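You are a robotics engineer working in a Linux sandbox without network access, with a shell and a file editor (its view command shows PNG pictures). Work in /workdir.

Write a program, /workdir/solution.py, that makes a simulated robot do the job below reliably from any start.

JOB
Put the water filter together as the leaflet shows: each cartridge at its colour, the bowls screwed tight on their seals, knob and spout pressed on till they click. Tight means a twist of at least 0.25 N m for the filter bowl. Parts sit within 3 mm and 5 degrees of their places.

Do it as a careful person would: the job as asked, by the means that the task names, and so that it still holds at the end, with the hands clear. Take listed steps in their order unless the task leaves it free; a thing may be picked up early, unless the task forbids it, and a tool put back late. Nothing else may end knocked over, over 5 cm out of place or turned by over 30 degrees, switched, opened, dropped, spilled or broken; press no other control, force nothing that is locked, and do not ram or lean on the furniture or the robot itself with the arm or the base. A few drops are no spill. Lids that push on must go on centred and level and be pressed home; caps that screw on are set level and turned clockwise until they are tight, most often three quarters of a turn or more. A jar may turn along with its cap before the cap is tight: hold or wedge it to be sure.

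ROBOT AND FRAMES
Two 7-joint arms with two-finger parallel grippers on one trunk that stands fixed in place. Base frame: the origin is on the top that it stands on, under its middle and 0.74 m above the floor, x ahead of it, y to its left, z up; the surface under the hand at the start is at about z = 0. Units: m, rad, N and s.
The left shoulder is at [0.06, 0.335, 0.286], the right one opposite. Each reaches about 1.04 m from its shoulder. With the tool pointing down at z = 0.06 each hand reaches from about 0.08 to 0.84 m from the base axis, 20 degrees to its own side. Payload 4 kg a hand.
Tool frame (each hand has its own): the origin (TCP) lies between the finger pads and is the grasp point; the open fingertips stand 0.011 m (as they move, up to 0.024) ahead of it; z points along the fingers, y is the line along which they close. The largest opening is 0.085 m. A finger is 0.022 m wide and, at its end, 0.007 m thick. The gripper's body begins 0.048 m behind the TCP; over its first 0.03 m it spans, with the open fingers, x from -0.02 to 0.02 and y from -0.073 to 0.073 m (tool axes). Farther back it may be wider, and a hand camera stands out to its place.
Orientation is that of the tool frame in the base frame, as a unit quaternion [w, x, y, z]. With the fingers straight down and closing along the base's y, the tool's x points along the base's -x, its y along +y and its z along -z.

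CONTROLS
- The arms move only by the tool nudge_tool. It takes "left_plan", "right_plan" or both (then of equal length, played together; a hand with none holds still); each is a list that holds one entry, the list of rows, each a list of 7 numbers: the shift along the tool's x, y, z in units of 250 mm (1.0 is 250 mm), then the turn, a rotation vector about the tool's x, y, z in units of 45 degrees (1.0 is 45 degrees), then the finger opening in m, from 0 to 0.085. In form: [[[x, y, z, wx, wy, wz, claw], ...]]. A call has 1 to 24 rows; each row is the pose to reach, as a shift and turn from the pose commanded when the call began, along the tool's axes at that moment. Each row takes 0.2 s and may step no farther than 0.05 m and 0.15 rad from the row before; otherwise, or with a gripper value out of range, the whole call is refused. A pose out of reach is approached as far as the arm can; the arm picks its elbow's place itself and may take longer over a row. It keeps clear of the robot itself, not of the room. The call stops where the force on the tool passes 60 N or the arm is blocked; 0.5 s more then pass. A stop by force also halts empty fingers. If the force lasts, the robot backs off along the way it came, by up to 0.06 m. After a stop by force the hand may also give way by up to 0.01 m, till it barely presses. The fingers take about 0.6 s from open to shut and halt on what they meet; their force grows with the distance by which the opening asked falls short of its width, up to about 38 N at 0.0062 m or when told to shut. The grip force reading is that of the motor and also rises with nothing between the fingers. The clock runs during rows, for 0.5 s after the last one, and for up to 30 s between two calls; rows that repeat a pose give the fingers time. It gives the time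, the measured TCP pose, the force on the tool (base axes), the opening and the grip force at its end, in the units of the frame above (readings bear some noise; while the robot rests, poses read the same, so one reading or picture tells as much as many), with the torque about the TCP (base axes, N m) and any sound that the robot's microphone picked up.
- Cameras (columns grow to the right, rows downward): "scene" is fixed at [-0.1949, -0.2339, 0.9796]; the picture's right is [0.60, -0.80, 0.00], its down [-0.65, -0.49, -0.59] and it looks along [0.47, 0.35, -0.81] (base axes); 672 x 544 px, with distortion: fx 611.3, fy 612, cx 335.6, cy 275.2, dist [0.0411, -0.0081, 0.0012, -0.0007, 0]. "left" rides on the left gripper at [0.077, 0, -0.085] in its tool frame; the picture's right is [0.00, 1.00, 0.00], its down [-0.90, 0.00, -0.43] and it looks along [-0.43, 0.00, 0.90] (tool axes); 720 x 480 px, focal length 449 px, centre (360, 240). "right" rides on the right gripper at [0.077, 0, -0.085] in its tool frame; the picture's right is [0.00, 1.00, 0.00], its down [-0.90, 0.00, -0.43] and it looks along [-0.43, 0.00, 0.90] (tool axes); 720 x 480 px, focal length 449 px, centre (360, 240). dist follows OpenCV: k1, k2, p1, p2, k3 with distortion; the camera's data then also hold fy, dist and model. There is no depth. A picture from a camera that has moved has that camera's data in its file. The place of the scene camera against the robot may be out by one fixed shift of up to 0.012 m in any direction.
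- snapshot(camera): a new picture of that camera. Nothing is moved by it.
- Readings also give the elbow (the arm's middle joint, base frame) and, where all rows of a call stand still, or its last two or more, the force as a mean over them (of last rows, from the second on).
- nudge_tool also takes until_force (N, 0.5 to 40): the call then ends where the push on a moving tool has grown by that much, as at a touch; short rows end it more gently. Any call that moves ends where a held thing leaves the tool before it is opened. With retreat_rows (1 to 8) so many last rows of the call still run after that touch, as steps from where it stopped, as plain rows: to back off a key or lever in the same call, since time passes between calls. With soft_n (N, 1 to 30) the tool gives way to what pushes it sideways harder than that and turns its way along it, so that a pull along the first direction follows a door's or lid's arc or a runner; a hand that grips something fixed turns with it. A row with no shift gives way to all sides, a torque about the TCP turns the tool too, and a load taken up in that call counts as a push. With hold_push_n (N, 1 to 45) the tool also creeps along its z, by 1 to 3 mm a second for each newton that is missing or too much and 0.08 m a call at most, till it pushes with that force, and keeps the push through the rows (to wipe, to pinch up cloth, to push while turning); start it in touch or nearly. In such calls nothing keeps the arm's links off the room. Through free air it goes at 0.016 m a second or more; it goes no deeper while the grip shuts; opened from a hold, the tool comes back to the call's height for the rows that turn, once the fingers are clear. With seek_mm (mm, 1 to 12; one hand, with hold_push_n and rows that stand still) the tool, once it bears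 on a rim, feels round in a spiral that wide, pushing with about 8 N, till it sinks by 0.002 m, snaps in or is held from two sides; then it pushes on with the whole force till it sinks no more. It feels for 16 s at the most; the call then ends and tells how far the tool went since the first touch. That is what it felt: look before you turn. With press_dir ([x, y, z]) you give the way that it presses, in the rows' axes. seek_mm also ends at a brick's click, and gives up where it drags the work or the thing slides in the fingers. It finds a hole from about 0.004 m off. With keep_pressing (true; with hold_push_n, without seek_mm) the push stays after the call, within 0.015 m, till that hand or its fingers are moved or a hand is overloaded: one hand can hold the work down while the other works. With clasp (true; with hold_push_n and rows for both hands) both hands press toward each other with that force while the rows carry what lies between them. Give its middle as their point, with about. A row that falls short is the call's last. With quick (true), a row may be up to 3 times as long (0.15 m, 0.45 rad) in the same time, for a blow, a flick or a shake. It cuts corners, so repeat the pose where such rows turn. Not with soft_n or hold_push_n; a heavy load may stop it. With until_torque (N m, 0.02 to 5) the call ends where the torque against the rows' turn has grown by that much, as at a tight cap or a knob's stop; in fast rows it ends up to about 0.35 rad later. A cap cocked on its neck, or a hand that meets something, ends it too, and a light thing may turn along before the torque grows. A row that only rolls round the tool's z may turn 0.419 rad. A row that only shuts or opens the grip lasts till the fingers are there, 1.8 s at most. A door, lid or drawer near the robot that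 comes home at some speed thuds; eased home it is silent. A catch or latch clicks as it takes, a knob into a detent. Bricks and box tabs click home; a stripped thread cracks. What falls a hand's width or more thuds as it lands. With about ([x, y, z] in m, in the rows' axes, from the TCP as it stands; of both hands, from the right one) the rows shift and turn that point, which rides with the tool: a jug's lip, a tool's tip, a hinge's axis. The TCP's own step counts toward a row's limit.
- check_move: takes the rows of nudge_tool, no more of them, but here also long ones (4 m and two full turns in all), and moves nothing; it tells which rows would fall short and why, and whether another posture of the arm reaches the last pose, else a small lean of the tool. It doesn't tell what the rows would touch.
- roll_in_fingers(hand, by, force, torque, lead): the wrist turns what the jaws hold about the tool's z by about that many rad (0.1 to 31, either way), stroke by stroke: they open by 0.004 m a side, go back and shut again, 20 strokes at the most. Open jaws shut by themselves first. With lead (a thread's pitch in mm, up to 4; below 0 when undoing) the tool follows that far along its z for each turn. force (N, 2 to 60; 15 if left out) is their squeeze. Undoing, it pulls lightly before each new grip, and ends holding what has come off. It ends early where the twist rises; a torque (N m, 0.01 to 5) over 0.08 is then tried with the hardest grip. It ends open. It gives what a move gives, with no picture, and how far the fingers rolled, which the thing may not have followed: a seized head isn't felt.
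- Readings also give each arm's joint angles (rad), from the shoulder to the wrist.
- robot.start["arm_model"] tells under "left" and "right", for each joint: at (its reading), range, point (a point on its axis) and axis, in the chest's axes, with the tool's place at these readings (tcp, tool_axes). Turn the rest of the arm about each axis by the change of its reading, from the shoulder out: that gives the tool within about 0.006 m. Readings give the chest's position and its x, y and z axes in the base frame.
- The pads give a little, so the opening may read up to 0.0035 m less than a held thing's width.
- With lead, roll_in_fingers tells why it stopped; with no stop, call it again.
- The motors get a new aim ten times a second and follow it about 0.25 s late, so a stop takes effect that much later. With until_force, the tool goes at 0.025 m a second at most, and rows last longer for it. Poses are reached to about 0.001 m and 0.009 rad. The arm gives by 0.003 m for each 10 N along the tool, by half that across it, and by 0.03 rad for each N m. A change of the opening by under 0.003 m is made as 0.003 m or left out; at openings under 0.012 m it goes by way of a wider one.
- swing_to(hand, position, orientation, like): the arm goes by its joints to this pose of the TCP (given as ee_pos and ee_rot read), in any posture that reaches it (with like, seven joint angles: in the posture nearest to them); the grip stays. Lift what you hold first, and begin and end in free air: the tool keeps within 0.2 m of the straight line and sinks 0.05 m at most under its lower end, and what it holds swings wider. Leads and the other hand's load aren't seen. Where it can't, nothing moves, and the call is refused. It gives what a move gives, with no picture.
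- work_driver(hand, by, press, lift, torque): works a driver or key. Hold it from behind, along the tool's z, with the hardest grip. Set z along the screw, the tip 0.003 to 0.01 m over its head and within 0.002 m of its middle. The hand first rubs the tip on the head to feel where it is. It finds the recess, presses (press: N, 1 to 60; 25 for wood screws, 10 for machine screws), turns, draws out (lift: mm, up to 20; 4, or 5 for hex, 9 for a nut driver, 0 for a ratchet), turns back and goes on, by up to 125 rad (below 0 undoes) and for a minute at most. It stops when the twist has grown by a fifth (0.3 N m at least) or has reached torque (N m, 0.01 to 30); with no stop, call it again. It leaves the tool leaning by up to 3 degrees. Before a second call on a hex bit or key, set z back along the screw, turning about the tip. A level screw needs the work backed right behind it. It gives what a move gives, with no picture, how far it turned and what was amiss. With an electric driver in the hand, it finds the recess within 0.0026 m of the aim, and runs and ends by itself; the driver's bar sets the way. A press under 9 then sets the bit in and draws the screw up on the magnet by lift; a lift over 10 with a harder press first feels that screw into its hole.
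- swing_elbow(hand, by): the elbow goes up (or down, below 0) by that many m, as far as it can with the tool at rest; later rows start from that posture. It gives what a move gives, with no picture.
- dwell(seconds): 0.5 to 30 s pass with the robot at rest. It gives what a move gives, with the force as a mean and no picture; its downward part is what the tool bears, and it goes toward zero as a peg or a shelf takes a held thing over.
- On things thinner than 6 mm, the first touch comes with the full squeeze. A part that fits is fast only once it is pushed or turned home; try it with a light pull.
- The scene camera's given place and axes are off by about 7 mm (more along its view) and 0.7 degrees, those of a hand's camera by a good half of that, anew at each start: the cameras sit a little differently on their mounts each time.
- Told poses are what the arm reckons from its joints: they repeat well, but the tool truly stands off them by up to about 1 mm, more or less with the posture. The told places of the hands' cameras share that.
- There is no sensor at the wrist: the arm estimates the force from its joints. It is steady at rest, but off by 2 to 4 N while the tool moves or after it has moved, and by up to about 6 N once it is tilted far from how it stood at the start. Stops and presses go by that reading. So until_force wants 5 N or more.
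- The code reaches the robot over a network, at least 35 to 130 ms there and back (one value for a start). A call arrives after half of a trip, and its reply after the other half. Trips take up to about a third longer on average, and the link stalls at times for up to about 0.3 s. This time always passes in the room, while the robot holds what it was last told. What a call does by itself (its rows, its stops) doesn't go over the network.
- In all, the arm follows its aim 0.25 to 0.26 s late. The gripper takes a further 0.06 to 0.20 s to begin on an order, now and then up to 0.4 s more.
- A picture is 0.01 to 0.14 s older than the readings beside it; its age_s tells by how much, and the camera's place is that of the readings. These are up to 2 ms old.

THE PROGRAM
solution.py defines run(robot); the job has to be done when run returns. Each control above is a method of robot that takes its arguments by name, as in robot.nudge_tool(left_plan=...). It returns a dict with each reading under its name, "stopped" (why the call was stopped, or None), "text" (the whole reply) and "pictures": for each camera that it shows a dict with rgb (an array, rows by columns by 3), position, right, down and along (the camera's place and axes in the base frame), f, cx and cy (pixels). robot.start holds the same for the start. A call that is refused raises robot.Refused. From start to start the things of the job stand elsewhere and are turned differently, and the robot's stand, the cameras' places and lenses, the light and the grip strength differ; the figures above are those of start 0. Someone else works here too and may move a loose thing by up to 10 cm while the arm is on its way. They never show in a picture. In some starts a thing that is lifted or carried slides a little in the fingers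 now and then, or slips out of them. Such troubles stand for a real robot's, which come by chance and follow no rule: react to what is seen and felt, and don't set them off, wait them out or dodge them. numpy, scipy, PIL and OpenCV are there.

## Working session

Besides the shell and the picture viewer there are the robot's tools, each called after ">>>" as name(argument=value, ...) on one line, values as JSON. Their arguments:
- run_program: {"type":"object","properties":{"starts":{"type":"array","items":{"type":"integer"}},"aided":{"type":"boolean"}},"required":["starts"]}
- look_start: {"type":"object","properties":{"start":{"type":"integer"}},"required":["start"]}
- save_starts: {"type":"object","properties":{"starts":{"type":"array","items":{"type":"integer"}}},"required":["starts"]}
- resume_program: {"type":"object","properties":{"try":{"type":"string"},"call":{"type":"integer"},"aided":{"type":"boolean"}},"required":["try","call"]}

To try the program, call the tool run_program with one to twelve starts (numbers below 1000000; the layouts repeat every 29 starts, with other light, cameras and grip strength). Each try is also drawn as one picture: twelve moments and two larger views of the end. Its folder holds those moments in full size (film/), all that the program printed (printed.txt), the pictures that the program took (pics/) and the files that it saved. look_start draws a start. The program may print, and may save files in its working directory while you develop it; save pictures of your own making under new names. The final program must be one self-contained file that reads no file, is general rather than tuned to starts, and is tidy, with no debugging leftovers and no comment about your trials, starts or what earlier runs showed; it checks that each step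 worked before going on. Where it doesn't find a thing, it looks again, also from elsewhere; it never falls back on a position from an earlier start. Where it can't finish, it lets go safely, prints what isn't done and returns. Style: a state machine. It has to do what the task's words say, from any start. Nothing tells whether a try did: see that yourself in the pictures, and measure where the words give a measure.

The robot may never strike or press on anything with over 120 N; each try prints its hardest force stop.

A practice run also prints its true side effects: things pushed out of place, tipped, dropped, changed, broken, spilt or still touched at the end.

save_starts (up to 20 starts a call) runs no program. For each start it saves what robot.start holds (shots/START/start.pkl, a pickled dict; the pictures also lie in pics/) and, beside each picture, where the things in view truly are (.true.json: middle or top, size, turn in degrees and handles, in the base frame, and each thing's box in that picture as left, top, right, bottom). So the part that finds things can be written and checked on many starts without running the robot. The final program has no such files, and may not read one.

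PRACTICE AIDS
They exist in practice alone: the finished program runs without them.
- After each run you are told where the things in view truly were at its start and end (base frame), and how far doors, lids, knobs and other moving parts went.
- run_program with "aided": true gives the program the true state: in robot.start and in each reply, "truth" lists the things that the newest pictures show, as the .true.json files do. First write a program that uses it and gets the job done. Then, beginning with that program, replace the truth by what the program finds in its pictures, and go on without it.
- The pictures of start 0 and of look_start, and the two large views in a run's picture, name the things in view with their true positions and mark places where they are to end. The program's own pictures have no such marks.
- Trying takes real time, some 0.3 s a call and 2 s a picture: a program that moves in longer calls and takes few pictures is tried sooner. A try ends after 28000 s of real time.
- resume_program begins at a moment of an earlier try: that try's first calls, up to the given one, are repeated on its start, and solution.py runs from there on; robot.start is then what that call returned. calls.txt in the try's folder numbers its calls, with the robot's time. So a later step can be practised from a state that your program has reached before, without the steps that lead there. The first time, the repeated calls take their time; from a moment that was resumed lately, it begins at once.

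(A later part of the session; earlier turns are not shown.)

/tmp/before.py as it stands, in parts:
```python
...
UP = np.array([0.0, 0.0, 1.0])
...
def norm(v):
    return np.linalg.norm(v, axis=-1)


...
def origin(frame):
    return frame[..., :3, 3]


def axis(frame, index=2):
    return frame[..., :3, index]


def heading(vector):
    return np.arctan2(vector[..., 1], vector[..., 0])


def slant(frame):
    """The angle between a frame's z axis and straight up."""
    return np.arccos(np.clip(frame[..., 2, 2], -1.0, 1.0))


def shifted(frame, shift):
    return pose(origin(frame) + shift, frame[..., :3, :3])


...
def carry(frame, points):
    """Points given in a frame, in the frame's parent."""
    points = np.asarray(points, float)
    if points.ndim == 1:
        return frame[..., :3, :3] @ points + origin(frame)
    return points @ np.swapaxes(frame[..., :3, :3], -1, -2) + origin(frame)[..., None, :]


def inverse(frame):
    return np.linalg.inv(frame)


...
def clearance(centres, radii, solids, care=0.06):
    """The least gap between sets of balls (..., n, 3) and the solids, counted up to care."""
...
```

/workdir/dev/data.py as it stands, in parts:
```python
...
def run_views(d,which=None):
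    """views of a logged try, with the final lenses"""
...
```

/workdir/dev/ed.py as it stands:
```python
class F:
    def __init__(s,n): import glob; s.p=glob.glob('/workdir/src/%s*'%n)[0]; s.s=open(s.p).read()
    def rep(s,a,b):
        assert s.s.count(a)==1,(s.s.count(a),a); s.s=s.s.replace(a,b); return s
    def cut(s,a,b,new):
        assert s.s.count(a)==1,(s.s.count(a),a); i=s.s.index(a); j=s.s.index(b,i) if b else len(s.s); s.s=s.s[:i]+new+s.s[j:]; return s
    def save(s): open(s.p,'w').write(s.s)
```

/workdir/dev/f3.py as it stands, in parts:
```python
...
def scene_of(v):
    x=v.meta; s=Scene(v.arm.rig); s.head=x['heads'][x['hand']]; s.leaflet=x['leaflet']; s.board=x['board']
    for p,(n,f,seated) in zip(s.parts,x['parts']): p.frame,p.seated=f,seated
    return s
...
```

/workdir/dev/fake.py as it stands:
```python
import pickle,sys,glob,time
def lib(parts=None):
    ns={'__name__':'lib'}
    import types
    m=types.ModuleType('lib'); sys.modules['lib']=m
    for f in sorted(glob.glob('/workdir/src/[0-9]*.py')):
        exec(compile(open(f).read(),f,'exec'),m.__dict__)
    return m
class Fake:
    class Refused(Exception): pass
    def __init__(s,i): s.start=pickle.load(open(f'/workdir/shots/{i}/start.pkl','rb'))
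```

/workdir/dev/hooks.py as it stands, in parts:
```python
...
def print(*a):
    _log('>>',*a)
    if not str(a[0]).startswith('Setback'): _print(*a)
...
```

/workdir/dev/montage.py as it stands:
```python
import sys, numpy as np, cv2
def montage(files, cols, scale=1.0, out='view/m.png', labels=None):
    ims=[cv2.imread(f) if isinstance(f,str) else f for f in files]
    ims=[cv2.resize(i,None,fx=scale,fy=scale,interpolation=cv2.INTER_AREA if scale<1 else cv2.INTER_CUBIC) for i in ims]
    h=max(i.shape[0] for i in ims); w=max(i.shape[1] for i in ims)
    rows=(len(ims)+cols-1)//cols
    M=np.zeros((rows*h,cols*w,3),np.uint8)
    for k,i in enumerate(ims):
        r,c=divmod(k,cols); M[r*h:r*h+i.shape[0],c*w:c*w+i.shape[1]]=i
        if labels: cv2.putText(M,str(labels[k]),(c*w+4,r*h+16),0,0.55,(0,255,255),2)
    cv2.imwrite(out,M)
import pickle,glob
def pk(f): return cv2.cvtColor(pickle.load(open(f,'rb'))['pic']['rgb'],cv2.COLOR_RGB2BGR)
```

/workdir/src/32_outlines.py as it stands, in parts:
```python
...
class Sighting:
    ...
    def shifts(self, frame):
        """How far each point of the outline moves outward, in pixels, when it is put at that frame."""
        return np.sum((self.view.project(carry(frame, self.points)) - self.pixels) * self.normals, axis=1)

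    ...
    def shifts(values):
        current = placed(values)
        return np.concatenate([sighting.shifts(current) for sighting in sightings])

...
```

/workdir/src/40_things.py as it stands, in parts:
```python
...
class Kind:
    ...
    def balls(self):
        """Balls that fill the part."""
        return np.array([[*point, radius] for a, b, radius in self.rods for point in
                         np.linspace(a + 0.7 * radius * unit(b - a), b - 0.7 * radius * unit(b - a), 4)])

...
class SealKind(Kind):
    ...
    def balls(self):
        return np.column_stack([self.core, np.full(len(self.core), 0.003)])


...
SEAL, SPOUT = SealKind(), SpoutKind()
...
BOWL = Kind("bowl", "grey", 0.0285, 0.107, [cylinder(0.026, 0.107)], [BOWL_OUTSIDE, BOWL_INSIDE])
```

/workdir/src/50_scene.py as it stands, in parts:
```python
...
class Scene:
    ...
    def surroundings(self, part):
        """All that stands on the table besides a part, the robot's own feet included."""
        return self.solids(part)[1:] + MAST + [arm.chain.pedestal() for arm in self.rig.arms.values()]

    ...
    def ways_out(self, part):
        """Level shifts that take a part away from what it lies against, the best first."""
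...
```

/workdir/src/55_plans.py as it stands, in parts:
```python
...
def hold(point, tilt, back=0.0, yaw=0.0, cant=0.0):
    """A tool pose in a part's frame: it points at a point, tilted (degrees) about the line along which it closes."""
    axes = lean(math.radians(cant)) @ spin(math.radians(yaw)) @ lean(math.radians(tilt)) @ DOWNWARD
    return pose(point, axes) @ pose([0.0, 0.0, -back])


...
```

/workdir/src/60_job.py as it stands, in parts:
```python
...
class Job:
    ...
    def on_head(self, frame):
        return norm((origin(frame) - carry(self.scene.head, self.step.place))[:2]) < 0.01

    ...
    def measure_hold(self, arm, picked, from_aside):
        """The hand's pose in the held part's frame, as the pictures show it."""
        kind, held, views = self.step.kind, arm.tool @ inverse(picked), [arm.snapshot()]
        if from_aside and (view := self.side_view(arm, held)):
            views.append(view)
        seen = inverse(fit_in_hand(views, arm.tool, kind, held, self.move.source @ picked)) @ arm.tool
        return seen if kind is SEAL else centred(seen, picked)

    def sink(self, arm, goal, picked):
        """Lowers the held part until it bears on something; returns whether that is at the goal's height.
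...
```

```bash
cd /workdir/dev && cat > /tmp/e.py <<'EOF'
from ed import F
F('55').rep("""        + [(hold(height * UP, sign * tilt, back, yaw), cost) for sign in (-1, 1) for yaw in (-90, 90)
           for height, tilt, back, cost in ((0.036, 50, 0.0235, 3.0), (0.036, 65, 0.021, 3.3), (0.085, 90, 0.02, 3.5))]
""", """        + [(hold(0.036 * UP, sign * tilt, back, yaw), cost) for sign in (-1, 1) for yaw in (-90, 90)
           for tilt, back, cost in ((50, 0.0235, 3.0), (65, 0.021, 3.3))]
""").save()
F('60').rep('''    def sink(self, arm, goal, picked):
        """Lowers the held part until it bears on something; returns whether that is at the goal's height.

        While the spout feels for its socket, it can swing in the fingers and come down beside it, just as low.
        """
''', '''    def sink(self, arm, goal):
        """Lowers the held part until it bears on something; returns whether that is at the goal's height."""
''').rep('''            if kind is SPOUT and not self.on_head(arm.tool @ inverse(self.measure_hold(arm, picked, True))):
                return False
''', '').rep("self.sink(arm, goal, picked)", "self.sink(arm, goal)").save()
EOF
cp /tmp/e.py ./_e.py && python _e.py && rm _e.py && cat mc.py && cat c3.py f3.py && time python mc.py spout 116
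```

```text
# how often has a dropped part no plan?
from sim import *
def dropped_world(n,name,rng):
    W=world(n); k=Kin(n); j=Job(k); S=j.scene; S.head,S.leaflet,S.board=W['head'],W['leaflet'],W['board']
    for p,(q,f) in zip(S.parts,W['parts']): p.frame=f
    cols=dict(zip(('white','green','black'),NECKS)); necks=sorted(cols,key=lambda c:-norm(carry(S.head,cols[c])))
    steps=[Step(kind.name,kind,cols[c]) for kinds in([SEAL]*3,[CARTRIDGES[c] for c in necks],[BOWL]*3) for kind,c in zip(kinds,necks)]+[Step('knob',KNOB,STEM),Step('spout',SPOUT,SOCKET)]
    i=rng.choice([i for i,s in enumerate(steps) if name in s.name])
    for s in steps[:i+1]:
        place=carry(S.head,s.place); s.part=min((p for p in S.parts if p.kind is s.kind and not p.seated),key=lambda p:norm(p.middle-place))
        if s is not steps[i]: s.part.seated=True; s.part.frame=S.head@pose(s.place+HANDLING[s.kind].home*UP)
    j.step=s; p=s.part; kind=p.kind; B=kind.balls()
    if kind is not SEAL: B=np.array([[*x,r] for a,b,r in kind.rods for x in np.linspace(a+.5*r*unit(b-a),b-.5*r*unit(b-a),9)])
    obst=[x for x in S.solids(p)[1:]]+MAST+[a.chain.pedestal() for a in j.arms]
    gap=lambda f:clearance(carry(f,B[:,:3]),B[:,3],obst)
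    for _ in range(300):
        c=p.middle*[1,1,0]; c=c+rng.uniform(0,.5)*(place-c)*[1,1,0]+rng.normal(size=3)*[.04,.04,0]
        rest=kind.rests[0] if kind is SEAL else kind.rests[rng.integers(1,len(kind.rests))]
        f=pose(c,spin(rng.uniform(0,7)))@rest
        if gap(f)>0: break
    else: return None
    d=unit(np.cross(axis(f),UP))*rng.choice([-1,1]) if kind not in(SEAL,SPOUT) else axis(spin(rng.uniform(0,7)),0)
    touch=False
    for _ in range(int(rng.uniform(0,.15 if kind not in(SEAL,SPOUT) else .05)/.002)):
        if gap(shifted(f,.002*d))<0: touch=True; break
        f=shifted(f,.002*d)
    if carry(f,kind.middle)[0]<-.05: return None
    p.frame=f; return j,touch
def chain(j):
    notes=[]
    for t in range(5):
        j.rig.whim=min(.5*max(t-1,0),2)
        try: r=j.plan()
        except Setback: return notes+['FAIL']
        if r==j.drag:
            p=j.step.part; solids=j.scene.solids(p)
            for shift,arm in itertools.product(j.scene.ways_out(p)[:12],j.handiest(p.middle)):
                paths,costs=dragging(p.kind,p.frame,shift); costs+=arm.strain(paths,solids,0.0)[0]
                if np.isfinite(costs.min()) and arm.has_way(arm.tool,paths[np.argmin(costs)][0],j.scene.solids()): break
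            else: return notes+['FAIL']
            roll=slant(p.frame)>1 and abs(unit(shift)@axis(p.frame))<.8
            print('   drag',p.kind.name,(carry(inverse(j.scene.head),p.middle)*1000).round(),(shift@j.scene.head[:3,:3]*1000).round(),'roll'*int(roll),'tilt %.0f'%(180-np.degrees(slant(paths[np.argmin(costs)][0]))))
            p.frame=shifted(p.frame,.02*unit(shift) if roll else shift); notes.append('dr'); continue
        if j.on_head(j.move.target): return notes
        notes.append('st'); j.step.part.frame=j.move.target
    return notes+['LOOP']
if __name__=='__main__':
  for name in sys.argv[1].split(','):
    bad=[]; N=0; st=0; t0=time.time()
    for seed in range(int(sys.argv[2])):
        r=dropped_world(seed%29,name,np.random.default_rng(seed))
        if r is None: continue
        j,touch=r; f=j.step.part.frame; u=carry(inverse(j.scene.head),j.step.part.middle); c=chain(j); N+=1; st+=len(c)
        if c and c[-1] not in('st','dr'): bad.append('%d%s(%d,%d)%s'%(seed,'t'*touch,*(1000*u[:2]),''.join(x[0] for x in c)))
    print(name,'%d/%d'%(len(bad),N),'stagings',st,'%.0fs'%(time.time()-t0),' '.join(bad),flush=True)
from data import *
KINDS={k.name:k for k in [SEAL,*CARTRIDGES.values(),BOWL,KNOB,SPOUT]}
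def crop(v,k,f,sc=3,size=(320,320),outl=None):
    im=cv2.resize(bgr(v),None,fx=sc,fy=sc,interpolation=cv2.INTER_CUBIC)
    _,px,nn,l=trace(v,outl or k.details,f[None]); dots(im,px[l>0],(255,0,255),sc)
    c=(np.median(px[l>0],axis=0)*sc).astype(int); w,h=size; c=np.clip(c,[w//2,h//2],[720*sc-w//2,480*sc-h//2])
    out=im[c[1]-h//2:c[1]+h//2,c[0]-w//2:c[0]+w//2].copy(); cv2.putText(out,v.name[-8:],(3,14),0,.5,(0,255,255),1); return out
def part_of(v):
    k=[k for k in KINDS.values() if v.meta['step'].startswith(k.name)][0]; return k
if __name__=='__main__':
    ims=[]
    for v in run_views('028_start116',[56,57,58,59,60,61]):
        k=part_of(v)
        f=v.tool@inverse(v.meta['grasp']) if v.meta['state']=='lower' else [f for n,f,s in v.meta['parts'] if n==k.name][0]
        if v.meta['state']!='lower': f,q=refit([v],k,f,.004,resting=True); print(q)
        ims.append(crop(v,k,f,3 if v.meta['state']!='lower' else 2,(480,480)))
    montage(ims,3,1,'/workdir/view/m.png')
from c3 import *
def scene_of(v):
    x=v.meta; s=Scene(v.arm.rig); s.head=x['heads'][x['hand']]; s.leaflet=x['leaflet']; s.board=x['board']
    for p,(n,f,seated) in zip(s.parts,x['parts']): p.frame,p.seated=f,seated
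    return s
def err(v,f):
    t=[t for t in v.truth if 'spout' in t['name']]
    if not t: return 'no truth'
    t=t[0]; return '%5.1f tilt %3.0f/%d'%(1000*norm(carry(f,[0.0285,0,0.0755])-t['centre']),np.degrees(slant(f)),t['tilt'])
def tumbled(views, bearers):
    """Rough poses of a spout that leans on other things: tries that creep toward its streak in all the views."""
    line, chance, maps = SPOUT.outline[0].middles, np.random.default_rng(0), []
    for view in views:
        mask = (view.layers["streak"] * view.clear() > 0.5).astype(np.uint8)
        away = cv2.distanceTransform(1 - mask, cv2.DIST_L2, 3) * view.camera[2, 3] / view.focal
        maps.append(np.where(view.clear() > 0, ramp(away, 0.03, 0.0), 0.0).astype(np.float32))
    def misses(points):
        return np.array([0.03 * (1 - sample(near, view.project(points))) for view, near in zip(views, maps)])
    def merit(frames, width):
        points = carry(frames, line)
        return np.mean(np.exp(-misses(points) / width), axis=(0, -1)) - 20 * np.maximum(-points[..., 2].min(axis=-1), 0)
    pixels = 3 * np.argwhere(maps[-1][::3, ::3] == 1)[:, ::-1]
    seeds = np.concatenate([views[-1].at_height(pixels, height) for height in np.arange(0.004, 0.16, 0.004)])
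    seeds = seeds[misses(seeds).max(axis=0) < 0.001]
    if not len(seeds): return []
    N=60000
    frames = pose(chance.choice(seeds, N), Rotation.random(N, chance).as_matrix()) @ pose(-chance.choice(line, N))
    for width, count in ((0.012,600),(0.012,600),(0.008,300),(0.008,300),(0.005,150),(0.005,150),(0.003,80),(0.003,80),(0.002,40),(0.002,40)):
        frames = frames[np.argsort(-merit(frames, width))[:count]]
        steps = chance.normal(size=(count, 40, 6)) * width * chance.random((count,40,1))*0.6; steps[:,0]=0
        tries = frames[:, None] @ pose(SPOUT.middle+steps[..., :3], turn(steps[..., 3:] / [0.05,0.05,0.025])) @ pose(-SPOUT.middle)
        frames = tries[np.arange(count), merit(tries, width).argmax(axis=1)]
    m=merit(frames,0.002); o=np.argsort(-m)
    return frames[o],m[o],len(seeds)
if __name__=='__main__':
  for n,ii in ((425,(21,22)),(425,(23,24)),(425,(38,39)),(429,(19,20)),(429,(22,23)),(431,(25,26)),(431,(29,30)),(431,(31,32)),(439,(19,20)),(439,(23,24)),(439,(29,30)),(443,(19,20)),(443,(46,47)),(427,(19,20)),(427,(21,22)),(421,(21,22)),(441,(20,21))):
    V=list(run_views('059_start%d'%n,ii)); s=scene_of(V[0]); t=time.time()
    F,m,ns=tumbled(V,None); t=time.time()-t
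    seen=[]; out=[]
    for f,q in zip(F,m):
        if len(seen)<3 and not any(same_pose(SPOUT,f,g) for g in seen):
            seen.append(f); a,g=appraise(V,SPOUT,f,s.clutter(Part(SPOUT),True),False)
            out.append('%.2f %s -> %.2f %s'%(q,err(V[0],f),a,err(V[0],g)))
    print(n,ii,ns,'%.1fs'%t,' | '.join(out))
spout 1/116 stagings 37 47s 103(244,-79)F
real	0m47.891s
user	0m46.699s
sys	0m1.324s
```

```bash
cd /workdir && ls; ls -d */063_start475 2>/dev/null; cat dev/data.py; cat dev/hooks.py
```

```text
dev
pics
runs
shots
solution.py
src
start0
view
runs/063_start475
import sys,glob,pickle,os,time; sys.path.insert(0,'/workdir/dev')
from fake import lib,Fake
from montage import montage
m=lib(); globals().update({k:v for k,v in m.__dict__.items() if not k.startswith('__')})
def rig_of(start):
    class R: 
        class Refused(Exception): pass
    r=R(); r.start=start; return Rig(r)
def rig_for(d):
    n=int(d.rstrip('/').split('start')[-1]); f=d+'/start.pkl'
    return rig_of(pickle.load(open(f if os.path.exists(f) else '/workdir/shots/%d/start.pkl'%(n%29),'rb')))
def load(rig,f):
    D=pickle.load(open(f,'rb')); hand='left' if f[-7]=='l' else 'right'
    rig.reading={**rig.reading,**D['last']}
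    v=View(D['pic'],rig.arms[hand]); v.truth=D.get('truth') or []; v.raw=D['pic']['rgb']; v.name=f.split('/')[-1][:-4]
    return v
def bgr(v): return cv2.cvtColor(v.raw,cv2.COLOR_RGB2BGR)
def layers(v,solids=()):
    L=v.layers; im=np.zeros(v.raw.shape,np.float32)
    for k,c in (('red',(0,0,255)),('green',(0,255,0)),('blue',(255,0,0)),('grey',(130,130,130))): im+=L[k][...,None]*np.array(c,np.float32)
    c=v.clear(solids); im[c==0]=im[c==0]*.5+np.array([70,0,70]); return np.clip(im,0,255).astype(np.uint8)
def dots(im,uv,col=(255,0,255),sc=1):
    for u in np.reshape(uv,(-1,2)):
        if np.all(np.abs(u)<5000): cv2.circle(im,(int(round((u[0]+.5)*sc-.5)),int(round((u[1]+.5)*sc-.5))),0 if sc==1 else 1,col,-1)
    return im
def run_views(d,which=None):
    """views of a logged try, with the final lenses"""
    d=glob.glob('/workdir/runs/'+d+'*')[0]; r=rig_for(d); M=pickle.load(open(d+'/meta.pkl','rb'))
    files=sorted([f for f in glob.glob(d+'/pics/*.png') if not os.path.basename(f).startswith('000_')],key=lambda f:int(os.path.basename(f).split('_')[0]))
    assert len(files)>=len(M),(len(files),len(M))
    for x in M: r.arms[x['hand']].lens=x['lens']
    for i,(x,f) in enumerate(zip(M,files)):
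        if which is None or (which(x) if callable(which) else i in which):
            r.reading={**r.reading,**x['last']}; rgb=cv2.cvtColor(cv2.imread(f),cv2.COLOR_BGR2RGB)
            v=View({**x['pic'],'rgb':rgb},r.arms[x['hand']]); v.raw=rgb; v.truth=x['truth']; v.meta=x; v.name='%s#%d'%(d.split('/')[-1],i); v.index=i
            yield v

# ======== development hooks
import pickle as _pk, functools as _ft, time as _tm, traceback as _tb
_S={'n':0,'truth':[],'job':None,'state':'','meta':[]}
_LOG=open('log.txt','w')
def _log(*a): _print('%6.1f'%_S['job'].rig.reading['clock'],*a,flush=True,file=_LOG)
import builtins as _b
_print=_b.print
def print(*a):
    _log('>>',*a)
    if not str(a[0]).startswith('Setback'): _print(*a)
def _mm(v,d=1): return (np.asarray(v)*1000).round(d).tolist()
def _err(kind,frame):
    c=carry(frame,[0.0285,0,0.0755] if kind is SPOUT else kind.middle)
    tt=[t for t in _S['truth'] if kind.name in t['name']]
    if not tt: return 'at %s tilt %.0f'%(_mm(c,0),np.degrees(slant(frame)))
    t=min(tt,key=lambda t:norm(c-t['centre']))
    s='err %s tilt %.0f/%s'%(_mm(c-t['centre']),np.degrees(slant(frame)),t['tilt'])
    if kind is BOWL and 60<t['tilt']<120: s+=' yawerr %.0f'%np.degrees(wrap(heading(axis(frame))-np.radians(t['yaw']-90)))
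    if kind is SPOUT: s+=' yawerr %.0f'%np.degrees(wrap(heading(axis(frame,0))-np.radians(t['yaw']-90)))
    return s
_cmd=Arm.command
def _command(self,control,**k):
    r=_cmd(self,control,**k)
    if control=='snapshot':
        _S['truth']=r.get('truth') or []; p=r['pictures'][self.name]; j=_S['job']
        _S['meta'].append(dict(hand=self.name,pic={a:b for a,b in p.items() if a!='rgb'},truth=_S['truth'],state=_S['state'],lens=self.lens,step=j.step and j.step.name,
            grasp=j.move and j.move.grasp,heads={a.name:h for a,h in j.heads.items()},leaflet=j.scene.leaflet,board=j.scene.board,parts=[(q.kind.name,q.frame,q.seated) for q in j.scene.parts],
            last={a:b for a,b in self.rig.reading.items() if a not in('pictures','text','truth','arm_model')}))
        _pk.dump(_S['meta'],open('meta.pkl','wb'))
    elif control=='swing_to': _S['swings']=_S.get('swings',0)+1; _log('   swing',r['stopped'] or '')
    elif control=='roll_in_fingers': _log('  roll',r.get('fingers rolled'),r.get('stopped'),'z',_mm(self.tool[2,3]),r.get('heard',''))
    elif control=='nudge_tool':
        if 'hold_push_n' in k: _log('  push',k['hold_push_n'],'z',_mm(self.tool[2,3]),r[self.name+'_contact_force'],r.get('heard',''),r['stopped'] or '')
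        elif r.get('heard') or 'out of reach' in r['text'] or (r['stopped'] and 'as much as' not in r['stopped']): _log('  !!',r.get('heard',''),r['stopped'],'reach' if 'out of reach' in r['text'] else '')
    elif control=='check_move' and 'fall short' in r['text']: _log('  check_move:',r['text'][:160].replace('\n',' '))
    return r
Arm.command=_command
def _wrap(name):
    f=getattr(Job,name)
    @_ft.wraps(f)
    def g(self):
        _S['job']=self; _S['state']=name; t=_tm.process_time()
        if name not in('choose',): _log(name,'[%s]'%(self.step and self.step.name) if name in('examine','screw','snap_on') else '','#%d'%len(_S['meta']))
        r=f(self)
        if name in('take_stock','look_closer'):
            for a in self.arms: _log('  ',a.name,'head',_mm(origin(self.heads[a])),np.degrees(heading(axis(self.heads[a],0))).round(2),'lens',_mm(origin(a.lens)),_mm(turn_vector(a.lens[:3,:3])))
        if name in('take_stock','search'): _log('   lost',[p.kind.name for p in self.scene.lost()])
        if name=='take_stock' and 'ONLY' in globals(): self.steps=[q for q in self.steps if ONLY(q)]
        if name=='examine' and self.step.part.frame is not None: _log('  ',_err(self.step.kind,self.step.part.frame))
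        if name=='plan' and r!=self.drag:
            m=self.move; _log('  ',m.arm.name,'hold',_mm(origin(m.grasp),0),'tilt %.0f'%np.degrees(np.arctan2(-m.grasp[0,2],-m.grasp[2,2])),'on head' if self.on_head(m.target) else 'STAGING %s'%_mm(origin(m.target),0),'cpu %.1f'%(_tm.process_time()-t))
        if name=='pick': _log('   width',self.move.arm.width,self.move.arm.read('finger_force'))
        return r
    setattr(Job,name,g)
for _n in ('survey','take_stock','look_closer','search','choose','examine','loosen','plan','drag','pick','bring','lower','shed','check','screw','unscrew','snap_on','recover','finish'): _wrap(_n)
_fih=fit_in_hand
def fit_in_hand(views,tool,kind,frame,taken):
    r=_fih(views,tool,kind,frame,taken); _log('   hand',[v.arm.name[0] for v in views],'expected',_err(kind,frame),'fitted',_err(kind,r)); return r
_feel=Arm.feel
def _f(self,goal,*a,**k):
    r=_feel(self,goal,*a,**k); _log('   feel short %.1f z %.1f'%(r*1000,self.tool[2,3]*1000)); return r
Arm.feel=_f
_refit=refit
def refit(views,kind,frame,reach,*a,**k):
    r=_refit(views,kind,frame,reach,*a,**k)
    if reach<0.0065: _log('   refit',len(views),'share %.2f moved %.1f'%(r[1],1000*norm(origin(r[0])-origin(frame))),_err(kind,r[0]))
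    return r
_sits=sits
def sits(view,kind,home,solids):
    global fit
    f0=fit
    def g(*a,**k):
        r=f0(*a,**k); _log('   sits share %.2f moved %.1f %.1f'%(r[1],1000*apart(r[0],a[2])[0],np.degrees(apart(r[0],a[2])[1])),'home',_err(kind,home)); return r
    fit=g
    try: return _sits(view,kind,home,solids)
    finally: fit=f0
_measure=measure
def measure(views,kind,frame,solids):
    r=_measure(views,kind,frame,solids); _log('   measure',len(views),'%.2f'%r[0],'' if r[2] else 'UNSURE'); return r
_hangs=hangs
def hangs(view,board,height):
    global fit_board
    f0=fit_board; q=[]
    def g(*a,**k):
        r=f0(*a,**k); q.append(round(float(r[1]),2)); return r
    fit_board=g
    try: r=_hangs(view,board,height)
    finally: fit_board=f0
    _log('   hangs',r,q,[(t['centre'],t['tilt']) for t in _S['truth'] if 'board' in t['name']]); return r
_lose=Scene.lose
def lose(self,part,place=None):
    _log('   LOSE',part.kind.name,_err(part.kind,part.frame) if part.frame is not None else ''); _lose(self,part,place)
Scene.lose=lose
_run=run
def run(robot):
    import os; _print(os.getcwd(),file=_LOG)
    _pk.dump({k:v for k,v in robot.start.items() if k!='pictures'},open('start.pkl','wb'))
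    try: _run(robot)
    except Exception: _log(_tb.format_exc()); _print('CRASH',_tb.format_exc()[-300:])
    _print('setbacks',_S['job'].setbacks)
_off=offset_from
def offset_from(view,kind,frame,solids):
    r=_off(view,kind,frame,solids); _log('   offset',None if r is None else _mm(r),_err(kind,shifted(frame,0 if r is None else r))); return r
```

```bash
cd /workdir/dev && cat > z1.py <<'EOF'
from f3 import *
V=list(run_views('063_start475',range(70,84)))
for v in V: print(v.index,v.meta['state'],v.meta['step'])
v=[v for v in V if v.index==80][0]
s=scene_of(v)
for p in s.parts:
    if p.kind is BOWL: print(p.seated, None if p.frame is None else ((carry(inverse(s.head),p.middle)*1000).round(), np.degrees(slant(p.frame)).round(), np.degrees(heading(inverse(s.head)[:3,:3]@axis(p.frame))).round()))
print((carry(inverse(s.head),origin(s.leaflet))*1000).round())
for p in s.parts:
    if p.kind is BOWL and not p.seated and p.frame is not None and slant(p.frame)>1:
        print(len(s.ways_out(p)), (s.ways_out(p)@s.head[:3,:3]*1000).round())
        B=p.kind.balls()
        for sol in s.surroundings(p):
            g=clearance(carry(p.frame,B[:,:3]),B[:,3],[sol])
            if g<0.01: print(type(sol).__name__, g)
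montage([bgr(v) for v in V if v.index in (74,75,79,80)],2,1,'/workdir/view/m.png')
EOF
python z1.py; grep -n -A12 "drag" ../runs/063_start475/log.txt | head -80
```

```text
70 pick bowl at the white neck
71 search bowl at the white neck
72 search bowl at the white neck
73 examine bowl at the white neck
74 examine bowl at the white neck
75 examine bowl at the white neck
76 examine bowl at the white neck
77 examine bowl at the white neck
78 examine bowl at the white neck
79 examine bowl at the white neck
80 examine bowl at the white neck
81 examine bowl at the white neck
82 examine bowl at the white neck
83 examine bowl at the white neck
False (array([411., -66.,  29.]), np.float64(90.0), np.float64(-62.0))
False (array([402., 115.,  16.]), np.float64(88.0), np.float64(-137.0))
False (array([20., 87., 29.]), np.float64(90.0), np.float64(-167.0))
[ 63. 225.  -0.]
65 [[  40.    0.    0.]
 [  39.   10.    0.]
 [  35.   20.    0.]
 [  28.   28.    0.]
 [  20.   35.    0.]
 [  10.   39.    0.]
 [ -28.   28.    0.]
 [ -20.   35.    0.]
 [ -40.    0.    0.]
 [ -39.  -10.    0.]
 [ -35.   20.    0.]
 [ -39.   10.    0.]
 [ -35.  -20.    0.]
 [ -28.  -28.    0.]
 [ -10.  -39.    0.]
 [ -20.  -35.    0.]
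 [  20.  -35.    0.]
 [  28.  -28.    0.]
 [  -0.  -40.    0.]
 [  10.  -39.    0.]
 [  35.  -20.    0.]
 [  39.  -10.    0.]
 [  80.    0.    0.]
 [  77.   21.    0.]
 [ -77.   21.    0.]
 [ -69.   40.    0.]
 [  69.   40.    0.]
 [  57.   57.    0.]
 [ -57.  -57.    0.]
 [ -69.  -40.    0.]
 [ -77.  -21.    0.]
 [ -80.    0.    0.]
 [  40.  -69.    0.]
 [  57.  -57.    0.]
 [  69.  -40.    0.]
 [  77.  -21.    0.]
 [ -40.  -69.    0.]
 [ -21.  -77.    0.]
 [  -0.  -80.    0.]
 [  21.  -77.    0.]
 [   0.   40.    0.]
 [ -10.   39.    0.]
 [ -57.   57.    0.]
 [  40.   69.    0.]
 [ 160.    0.    0.]
 [ 155.   41.    0.]
 [ 139.   80.    0.]
 [ 113.  113.    0.]
 [-139.  -80.    0.]
 [-113. -113.    0.]
 [ -80. -139.    0.]
 [ 139.  -80.    0.]
 [ 155.  -41.    0.]
 [ 232.   62.    0.]
 [ 240.    0.    0.]
 [ 208.  120.    0.]
 [ 170.  170.    0.]
 [-170. -170.    0.]
 [ 208. -120.    0.]
 [-120. -208.    0.]
 [ 232.  -62.    0.]
 [ 170. -170.    0.]
 [ -62. -232.    0.]
 [ 120.  208.    0.]
 [-208. -120.    0.]]
53 [[  40.    0.    0.]
 [  39.   10.    0.]
 [  35.   20.    0.]
 [  28.   28.    0.]
 [  20.   35.    0.]
 [  10.   39.    0.]
 [   0.   40.    0.]
 [ -10.   39.    0.]
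 [ -20.   35.    0.]
 [ -28.   28.    0.]
 [ -35.   20.    0.]
 [ -39.   10.    0.]
 [ -40.    0.    0.]
 [ -39.  -10.    0.]
 [ -35.  -20.    0.]
 [ -28.  -28.    0.]
 [ -20.  -35.    0.]
 [ -10.  -39.    0.]
 [  -0.  -40.    0.]
 [  10.  -39.    0.]
 [  20.  -35.    0.]
 [  28.  -28.    0.]
 [  35.  -20.    0.]
 [  39.  -10.    0.]
 [  80.    0.    0.]
 [  77.   21.    0.]
 [  69.   40.    0.]
 [  57.   57.    0.]
 [  40.   69.    0.]
 [  21.   77.    0.]
 [   0.   80.    0.]
 [ -21.   77.    0.]
 [ -40.   69.    0.]
 [ -69.  -40.    0.]
 [ -57.  -57.    0.]
 [ -40.  -69.    0.]
 [  69.  -40.    0.]
 [  77.  -21.    0.]
 [ 160.    0.    0.]
 [ 155.   41.    0.]
 [ 139.   80.    0.]
 [ 113.  113.    0.]
 [  80.  139.    0.]
 [ 139.  -80.    0.]
 [ 155.  -41.    0.]
 [ 113. -113.    0.]
 [ 232.   62.    0.]
 [ 240.    0.    0.]
 [ 208.  120.    0.]
 [ 208. -120.    0.]
 [ 232.  -62.    0.]
 [ 170. -170.    0.]
 [-120. -208.    0.]]
0 []
Block 0.0037784974370234058
Block 0.005863320625055086
237: 698.7 drag  #77
238- 713.9    feel short 11.7 z 80.4
239- 717.6 examine [bowl at the white neck] #77
240- 721.8    measure 2 0.66 UNSURE
241- 726.5    measure 3 0.65 UNSURE
242- 731.4    measure 4 0.64 UNSURE
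243- 731.4    at [433.0, 120.0, 29.0] tilt 90
244- 731.4 plan  #81
245: 731.4 drag  #81
246: 731.4 >> Setback in drag: no hand can get at the bowl.
247- 731.4 recover  #81
248- 739.5 examine [bowl at the white neck] #81
249- 745.7    measure 2 0.64 UNSURE
250- 753.8    measure 3 0.65 UNSURE
251- 760.6    measure 4 0.67 UNSURE
252- 760.6    at [434.0, 119.0, 29.0] tilt 90
253- 760.6 plan  #85
254: 760.6 drag  #85
255: 760.6 >> Setback in drag: no hand can get at the bowl.
256- 760.6 recover  #85
257- 767.6 examine [bowl at the white neck] #85
258- 771.5    measure 2 0.66 UNSURE
259- 777.1    measure 3 0.62 UNSURE
260- 782.2    measure 4 0.64 UNSURE
261- 782.2    at [434.0, 116.0, 28.0] tilt 90
262- 782.2 plan  #89
263: 782.2 drag  #89
264: 782.2 >> Setback in drag: no hand can get at the bowl.
265- 782.2 recover  #89
266- 790.2 examine [bowl at the white neck] #89
267- 792.7    swing 
268- 794.9    swing 
269- 797.6    measure 2 0.73 UNSURE
270- 804.4    swing 
271- 804.4    measure 3 0.72 UNSURE
272- 808.4    measure 4 0.72 UNSURE
273- 808.4    at [283.0, -275.0, 29.0] tilt 90
274- 808.4 plan  #93
275- 808.4    left hold [-10.0, 0.0, 91.0] tilt -60 on head cpu 0.3
276- 808.4 pick  #93
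--
325:1138.7 drag  #103
326:1138.7 >> Setback in drag: no hand can get at the bowl.
327-1138.7 recover  #103
328-1148.6 examine [bowl at the black neck] #103
329-1152.4    measure 2 0.71 
330-1152.4    at [435.0, 117.0, 28.0] tilt 90
331-1152.4 plan  #105
332:1152.4 drag  #105
333:1152.4 >> Setback in drag: no hand can get at the bowl.
334-1152.4 recover  #105
335-1160.4 examine [bowl at the black neck] #105
336-1165.2    measure 2 0.71 
337-1165.2    at [435.0, 117.0, 28.0] tilt 90
338-1165.2 plan  #107
339:1165.2 drag  #107
340:1165.2 >> Setback in drag: no hand can get at the bowl.
341-1165.2 recover  #107
342-1174.9 examine [bowl at the black neck] #107
343-1181.1    measure 2 0.71 
344-1181.1    at [435.0, 117.0, 28.0] tilt 90
345-1181.1 plan  #109
346:1181.1 drag  #109
347:1181.1 >> Setback in drag: no hand can get at the bowl.
348-1181.1 recover  #109
349-1189.1 examine [bowl at the black neck] #109
350-1194.7    measure 2 0.72 
351-1194.7    at [435.0, 117.0, 28.0] tilt 90
352-1194.7 plan  #111
353:1194.7 drag  #111
354:1194.7 >> Setback in drag: no hand can get at the bowl.
355-1194.7 recover  #111
356-1202.3 examine [bowl at the black neck] #111
357-1206.2    measure 2 0.74 
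358-1206.2    at [435.0, 117.0, 28.0] tilt 90
359-1206.2 plan  #113
360:1206.2 drag  #113
361:1206.2 >> Setback in drag: no hand can get at the bowl.
362-1206.2 recover  #113
363-1214.0 examine [bowl at the black neck] #113
```

View /workdir/view/m.png

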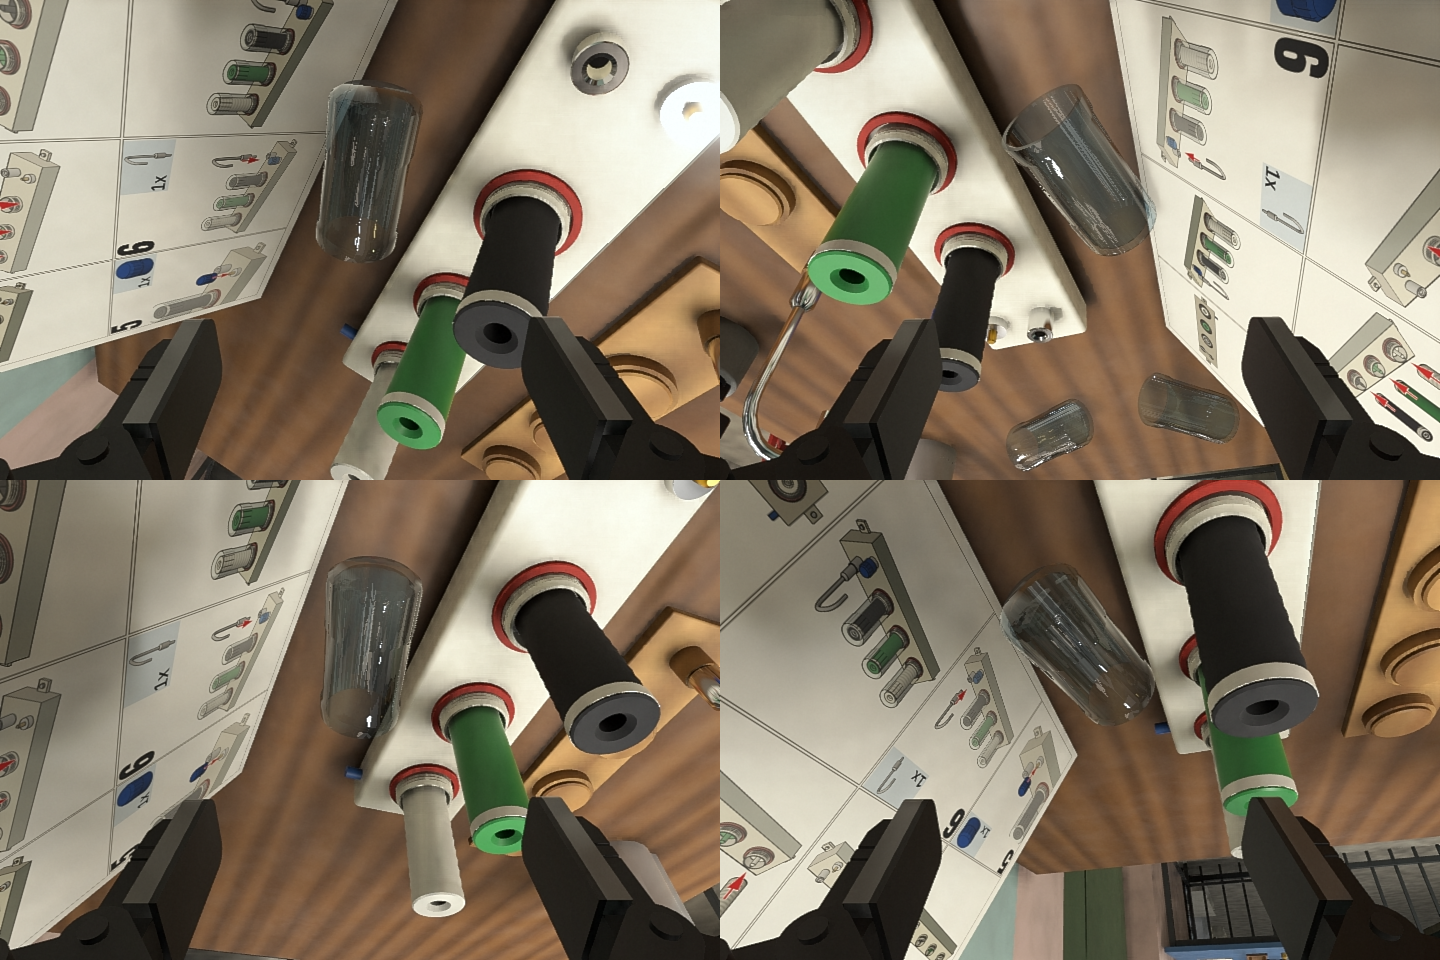

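```bash
cd /workdir && cat src/40_things.py
```

```text
# ---------------------------------------------------------------- the things
# The head's frame stands under its middle neck, x toward the tap end, y toward its back. The board's stands under
# its middle boss, x toward the spout's holder. A part's stands at the end that goes onto the head, z upward.

NECKS = [np.array([x, 0.0, 0.0]) for x in (-0.088, 0.0, 0.088)]
STEM, SOCKET = np.array([0.175, -0.027, 0.0]), np.array([0.1751, 0.018, 0.0])
BOSSES, HOLDER = [np.array([x, 0.0, 0.0]) for x in (-0.08, 0.0, 0.08)], np.array([0.154, 0.0, 0.0])
DECK, BOARD_TOP, SHOULDER = 0.034, 0.008, 0.02
BOARD_END = np.array([-0.118, 0.0, 0.0])
IN_HOLDER = pose(HOLDER + 0.0215 * UP, lean(0.033)) @ pose(-0.01 * UP)
TABLE = Block(pose(), [-2.0, -2.0, -0.5], [2.0, 2.0, 0.0])


def disc(place, radius, height, count=32):
    return Turned([(radius, 0.0), (radius, height), (0.0, height)], count, creases=(1,), only=(1,), place=place)


def neck_rims(creases):
    return [Turned([(0.0222, 0.05), (0.0203, 0.05), (0.0203, DECK)], 48, creases, (1,), neck) for neck in NECKS]


HEAD_BODY = [rectangle((-0.134, -0.0475), (0.214, 0.0475), 0.025, spacing=0.025)]
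HEAD_CIRCLES = neck_rims((1,)) + [disc(STEM, 0.012, 0.042), disc(SOCKET, 0.0106, 0.056)]
HEAD_STAGES = [(neck_rims(()), "bright", 0.012), (neck_rims(()), "bright", 0.006), (neck_rims((1,)), "bright", 0.003),
               (HEAD_CIRCLES, None, 0.0012), (HEAD_CIRCLES, None, 0.001)]
BOARD_EDGES = [rectangle((-0.118, -0.036), (0.182, 0.036), BOARD_TOP)]
LEAFLET_FACE = [(-0.21, 0, 0.265), (-0.21, -0.0965, 0), (0.21, -0.0965, 0), (0.21, 0, 0.265)]
LEAFLET_EDGES = [Border(LEAFLET_FACE, 0.03, (0, 1, 2))]


def post(frame, place, radius, height, foot=0.0):
    return Rod(carry(frame, place + foot * UP), carry(frame, place + height * UP), radius)


def head_solids(head):
    return [Block(head, [-0.134, -0.0475, 0.0], [0.214, 0.0475, DECK]),
            Block(head, [-0.156, -0.012, 0.0], [0.236, 0.012, 0.007]),
            Rod(carry(head, [-0.104, 0.04, 0.017]), carry(head, [-0.104, 0.066, 0.017]), 0.007),
            post(head, STEM, 0.012, 0.042), post(head, STEM, 0.0035, 0.053), post(head, SOCKET, 0.0106, 0.056)
            ] + [post(head, neck, *size) for neck in NECKS for size in ((0.0225, 0.05), (0.005, 0.06))]


def board_solids(board):
    return [Block(board, [-0.118, -0.036, 0.0], [0.182, 0.036, BOARD_TOP]), post(board, HOLDER, 0.01, 0.032)
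            ] + [post(board, boss, *size) for boss in BOSSES for size in ((0.0256, SHOULDER), (0.0212, 0.025))]


def leaflet_solids(leaflet):
    """The two leaves of the folded card."""
    return [Block(leaflet @ pose([0.0, side * 0.0965, 0.0], turn([side * 0.349, 0.0, 0.0])),
                  [-0.215, -0.008, 0.0], [0.215, 0.008, 0.287]) for side in (-1, 1)]


class Kind:
    """A kind of part: its size, its looks and the ways it can rest on a flat top."""

    def __init__(self, name, layer, radius, length, outline, details=()):
        self.name, self.layer, self.radius, self.length = name, layer, radius, length
        self.outline, self.details = list(outline), list(details) or list(outline)
        self.rough = [cylinder(radius, length, 12)]
        self.middle, self.gap = length / 2 * UP, 0.004
        self.core = np.outer(np.linspace(0.15, 0.85, 5), length * UP)
        self.rods = [(np.zeros(3), length * UP, radius)]
        self.rests = np.concatenate([pose(self.middle)[None], self.lying(12, np.pi)]) @ pose(-self.middle)
        self.stagings = np.concatenate([self.rests[:1], self.lying(6) @ pose(-self.middle)])

    def lying(self, count, sweep=2 * np.pi):
        """Poses of the part's middle as it lies on its side, x upward."""
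        return pose(self.radius * UP, spin(np.arange(count) * sweep / count) @ lean(-np.pi / 2))

    def stages(self, reach):
        """How to fit the part from that far off: by its colour where it has only one, else by all its edges at once."""
        coarse = (self.outline, self.layer) if self.layer in ("red", "blue") else (self.details, None)
        return [(*coarse, reach), (*coarse, max(reach / 2.5, 0.002)),
                (self.details, None, 0.0015), (self.details, None, 0.001)]

    def solids(self, frame):
        return [Rod(carry(frame, a), carry(frame, b), radius) for a, b, radius in self.rods]

    def balls(self):
        """Balls that fill the part."""
        return np.array([[*point, radius] for a, b, radius in self.rods for point in
                         np.linspace(a + 0.7 * radius * unit(b - a), b - 0.7 * radius * unit(b - a), 4)])

    def lowest(self, frame):
        balls = self.balls()
        return np.min(carry(frame, balls[:, :3])[:, 2] - balls[:, 3])

    def set_on(self, frame, spot):
        """The frame, tilted as it is, at which the part touches the table over a spot."""
        return shifted(frame, spot - carry(frame, self.middle) * [1, 1, 0] - self.lowest(frame) * UP)


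class SealKind(Kind):
    WALL = 0.0268

    def __init__(self):
        section = [(0.0244, 0.005), (0.0244, 0.0), (0.0293, 0.0), (0.0293, 0.005), (0.0244, 0.005), (0.0244, 0.0)]
        super().__init__("seal", "red", 0.0293, 0.005, [Turned(section, 48, only=(1, 2, 3, 4))])
        self.rough, self.gap = [Turned(section, 12, only=(1, 2, 3, 4))], 0.002
        corners = self.WALL * axis(spin(np.arange(13) * np.pi / 6), 0) + self.middle
        self.core, self.rods = corners[1:], [(a, b, 0.0026) for a, b in zip(corners, corners[1:])]
        tilts = np.concatenate([np.eye(3)[None], spin(np.arange(8) * np.pi / 4) @ lean(0.35)])
        self.rests = pose(self.middle, tilts) @ pose(-self.middle)
        self.stagings = self.rests[:1]

    def balls(self):
        return np.column_stack([self.core, np.full(len(self.core), 0.003)])


class SpoutKind(Kind):
    """The spout; its gooseneck reaches out along x. The tube mirrors the table but for a bright streak."""

    def __init__(self):
        bend = np.array([(0, 52), (0, 67), (0, 82), (0, 97), (0, 112), (0.4, 121), (4, 132), (11.2, 140), (20.6, 145),
                         (31, 146.6), (42, 146.3), (52.9, 142), (59.6, 132), (60.5, 121), (60.5, 105)]) / 1000
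        line = np.insert(CubicSpline(np.arange(len(bend)), bend)(np.linspace(0, len(bend) - 1, 43)), 1, 0.0, axis=1)
        boss = Turned([(0.0, 0.0205), (0.0087, 0.0205), (0.0087, 0.045), (0.0037, 0.0505)], 24)
        streak = Tube(np.vstack([0.003 * UP, 0.027 * UP, line[::3]]), 0.002)
        super().__init__("spout", "streak", 0.0085, 0.151, [streak], [Tube(line, 0.0037), boss])
        self.line, self.rough, self.core, self.middle, self.gap = line, [streak], line[::6], line[8], 0.002
        self.rods = [(np.zeros(3), 0.0205 * UP, 0.004), (0.0205 * UP, 0.05 * UP, 0.0085)]
        self.rods += [(line[a], line[b], 0.0045) for a, b in itertools.pairwise((0, 15, 21, 27, 33, 37, 42))]
        self.rests = np.concatenate([self.lying(48) @ pose([-0.0025, 0, 0], lean(-0.05) @ spin(side * np.pi / 2))
                                     for side in (-1, 1)]) @ pose(-self.middle)
        self.stagings = self.rests[::8]


def cartridge_kind(colour):
    """A cartridge is the same at both ends: a bore with a bevel, and a white collar."""
    end = np.array([(0.0, 3.0), (5.5, 3.0), (8.4, 0.0), (17.0, 0.0), (18.0, 1.6), (18.0, 8.6), (17.7, 20.0)]) / 1000
    creases = (1, 2, 3, 10, 11, 12) + (() if colour == "white" else (4, 5, 8, 9))
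    body = Turned(np.vstack([end, end[::-1] * [1, -1] + [0.0, 0.104]]), 32, creases)
    layer = "green" if colour == "green" else "grey"
    return Kind(f"{colour} cartridge", layer, 0.018, 0.104, [cylinder(0.0177, 0.104)], [body])


SEAL, SPOUT = SealKind(), SpoutKind()
CARTRIDGES = {colour: cartridge_kind(colour) for colour in ("white", "green", "black")}
KNOB_PROFILE = [(0.0, 0.0), (0.0135, 0.0), (0.0135, 0.023), (0.012, 0.025), (0.0, 0.025)]
KNOB = Kind("knob", "blue", 0.0137, 0.025, [Turned(KNOB_PROFILE)], [Turned(KNOB_PROFILE, creases=(1, 3))])
BOWL_OUTSIDE = Turned([(0.0, 0.0), (0.029, 0.0), (0.029, 0.012), (0.0275, 0.015), (0.0275, 0.072), (0.0281, 0.074),
                       (0.0281, 0.1025), (0.0225, 0.107), (0.0, 0.107)])
BOWL_INSIDE = Turned([(0.0, 0.0), (0.0244, 0.0), (0.0244, 0.099), (0.019, 0.104), (0.0, 0.104)],
                     creases=(1,), clear=True)
BOWL = Kind("bowl", "grey", 0.0285, 0.107, [cylinder(0.026, 0.107)], [BOWL_OUTSIDE, BOWL_INSIDE])
```

```bash
cd /workdir/dev && cat > z2.py <<'EOF'
from f3 import *
v=list(run_views('063_start475',[80]))[0]
s=scene_of(v)
p=[p for p in s.parts if p.kind is BOWL][2]
B=p.kind.balls()
print((inverse(s.head)@s.leaflet).round(3))
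for L in (0.16,0.24,0.32,0.4):
  for sg in (1,-1):
    sh=sg*L*axis(s.head,0)
    fr=shifted(p.frame,sh*np.linspace(0,1,13)[:,None])
    g=clearance(carry(fr,B[:,:3]),B[:,3],s.surroundings(p),care=.03)
    print(sg*L,(g*1000).round())
EOF
python z2.py
```

```text
[[ 0.997  0.078  0.     0.063]
 [-0.078  0.997  0.     0.225]
 [ 0.     0.     1.    -0.   ]
 [ 0.     0.     0.     1.   ]]
0.16 [ 4.  4.  4.  3.  2.  1. -0. -1. -2. -3. -4. -5. -6.]
-0.16 [  4.   4.   4.   4.   4.  -4. -12. -14. -10.  -8.  -4.  -3.   1.]
0.24 [  4.   4.   3.   1.  -0.  -1.  -3.  -4.  -6.  -7.  -9. -10.  -5.]
-0.24 [  4.   4.   4.   1. -12. -13.  -8.  -4.   1.   6.  20.  22.  29.]
0.32 [  4.   4.   2.  -0.  -2.  -4.  -6.  -8. -10.  -5.  -3. -27. -44.]
-0.32 [  4.   4.   4. -12. -10.  -4.   1.  10.  22.  29.  30.  30.  30.]
0.4 [  4.   3.   1.  -1.  -4.  -6.  -9.  -5.  -3. -32. -44. -42. -37.]
-0.4 [  4.   4.  -4. -13.  -4.   2.  20.  26.  30.  30.  30.  30.  30.]
```

```bash
cd /workdir/dev && cat > _e.py <<'EOF'
from ed import F
F('50').rep('''        """Level shifts that take a part away from what it lies against, the best first."""
''','''        """Level shifts that take a part into the open, the best first; last, those on which it is turned aside."""
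''').rep('''        useful = (gaps.min(axis=1) > min(gaps[0, 0], 0.0) - 0.003) & (gaps[:, -1] > min(gaps[0, 0] + 0.008, 0.025))
        return shifts[useful][np.argsort((8 * norm(shifts) - 150 * gaps[:, -1] - 30 * gaps.mean(axis=1))[useful])]
''','''        rub = np.maximum(min(gaps[0, 0], 0.0) - 0.003 - gaps.min(axis=1), 0.0)
        useful = (rub < 0.012) & (gaps[:, -1] > min(gaps[0, 0] + 0.008, 0.025))
        cost = 8 * norm(shifts) - 150 * gaps[:, -1] - 30 * gaps.mean(axis=1) + 1000 * rub
        return shifts[useful][np.argsort(cost[useful])]
''').save()
EOF
python _e.py && rm _e.py && python z1.py | tail -12; time python mc.py bowl,cartridge,knob 116 | tail -40
```

```text
 [ 155.  -41.    0.]
 [ 113. -113.    0.]
 [ 232.   62.    0.]
 [ 240.    0.    0.]
 [ 208.  120.    0.]
 [ 208. -120.    0.]
 [ 232.  -62.    0.]
 [ 170. -170.    0.]
 [-120. -208.    0.]]
1 [[-240.    0.    0.]]
Block 0.0037784974370234058
Block 0.005863320625055086
   drag bowl [453. -73.  28.] [ 10. -39.   0.] roll tilt 20
   drag bowl [287. 216.  28.] [ 28. -28.   0.] roll tilt 40
   drag bowl [302. 143.  29.] [40. -0.  0.] roll tilt 20
   drag bowl [300. 193.  29.] [ 35. -20.   0.] roll tilt 20
   drag bowl [131. 117.  29.] [232. -62.   0.]  tilt 0
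   drag bowl [225. 157.  29.] [40. -0.  0.] roll tilt 20
bowl 0/116 stagings 18 77s 
   drag black cartridge [-344.  -85.   18.] [40. -0.  0.] roll tilt 40
   drag black cartridge [-324.  -85.   18.] [40. -0.  0.] roll tilt 40
   drag black cartridge [-304.  -85.   18.] [40. -0.  0.] roll tilt 40
   drag white cartridge [-332.   96.   18.] [40. -0.  0.] roll tilt 40
   drag black cartridge [ 19. 167.  18.] [ -0. -40.   0.] roll tilt 0
cartridge 0/116 stagings 93 175s 
   drag knob [172. -66.  14.] [ 10. -39.   0.]  tilt 20
   drag knob [ 89. -67.  14.] [ 69. -40.   0.] roll tilt 40
   drag knob [107. -77.  14.] [ 77. -21.   0.] roll tilt 20
   drag knob [234. -35.  14.] [ 35. -20.   0.] roll tilt 20
   drag knob [142. -67.  14.] [ 28. -28.   0.] roll tilt 20
   drag knob [128. -66.  14.] [-28. -28.   0.]  tilt 20
   drag knob [163. -66.  14.] [ 20. -35.   0.] roll tilt 20
   drag knob [ 120. -108.   14.] [80. -0.  0.]  tilt 20
   drag knob [119. -67.  14.] [ 69. -40.   0.] roll tilt 20
   drag knob [ 89. -65.  14.] [ -0. -40.   0.] roll tilt 20
   drag knob [171. -67.  14.] [ 28. -28.   0.] roll tilt 20
   drag knob [ 174. -138.   14.] [39. 10.  0.] roll tilt 20
   drag knob [ 193. -133.   14.] [39. 10.  0.] roll tilt 20
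knob 0/116 stagings 91 111s 
real	6m3.472s
user	6m29.001s
sys	0m13.056s
```

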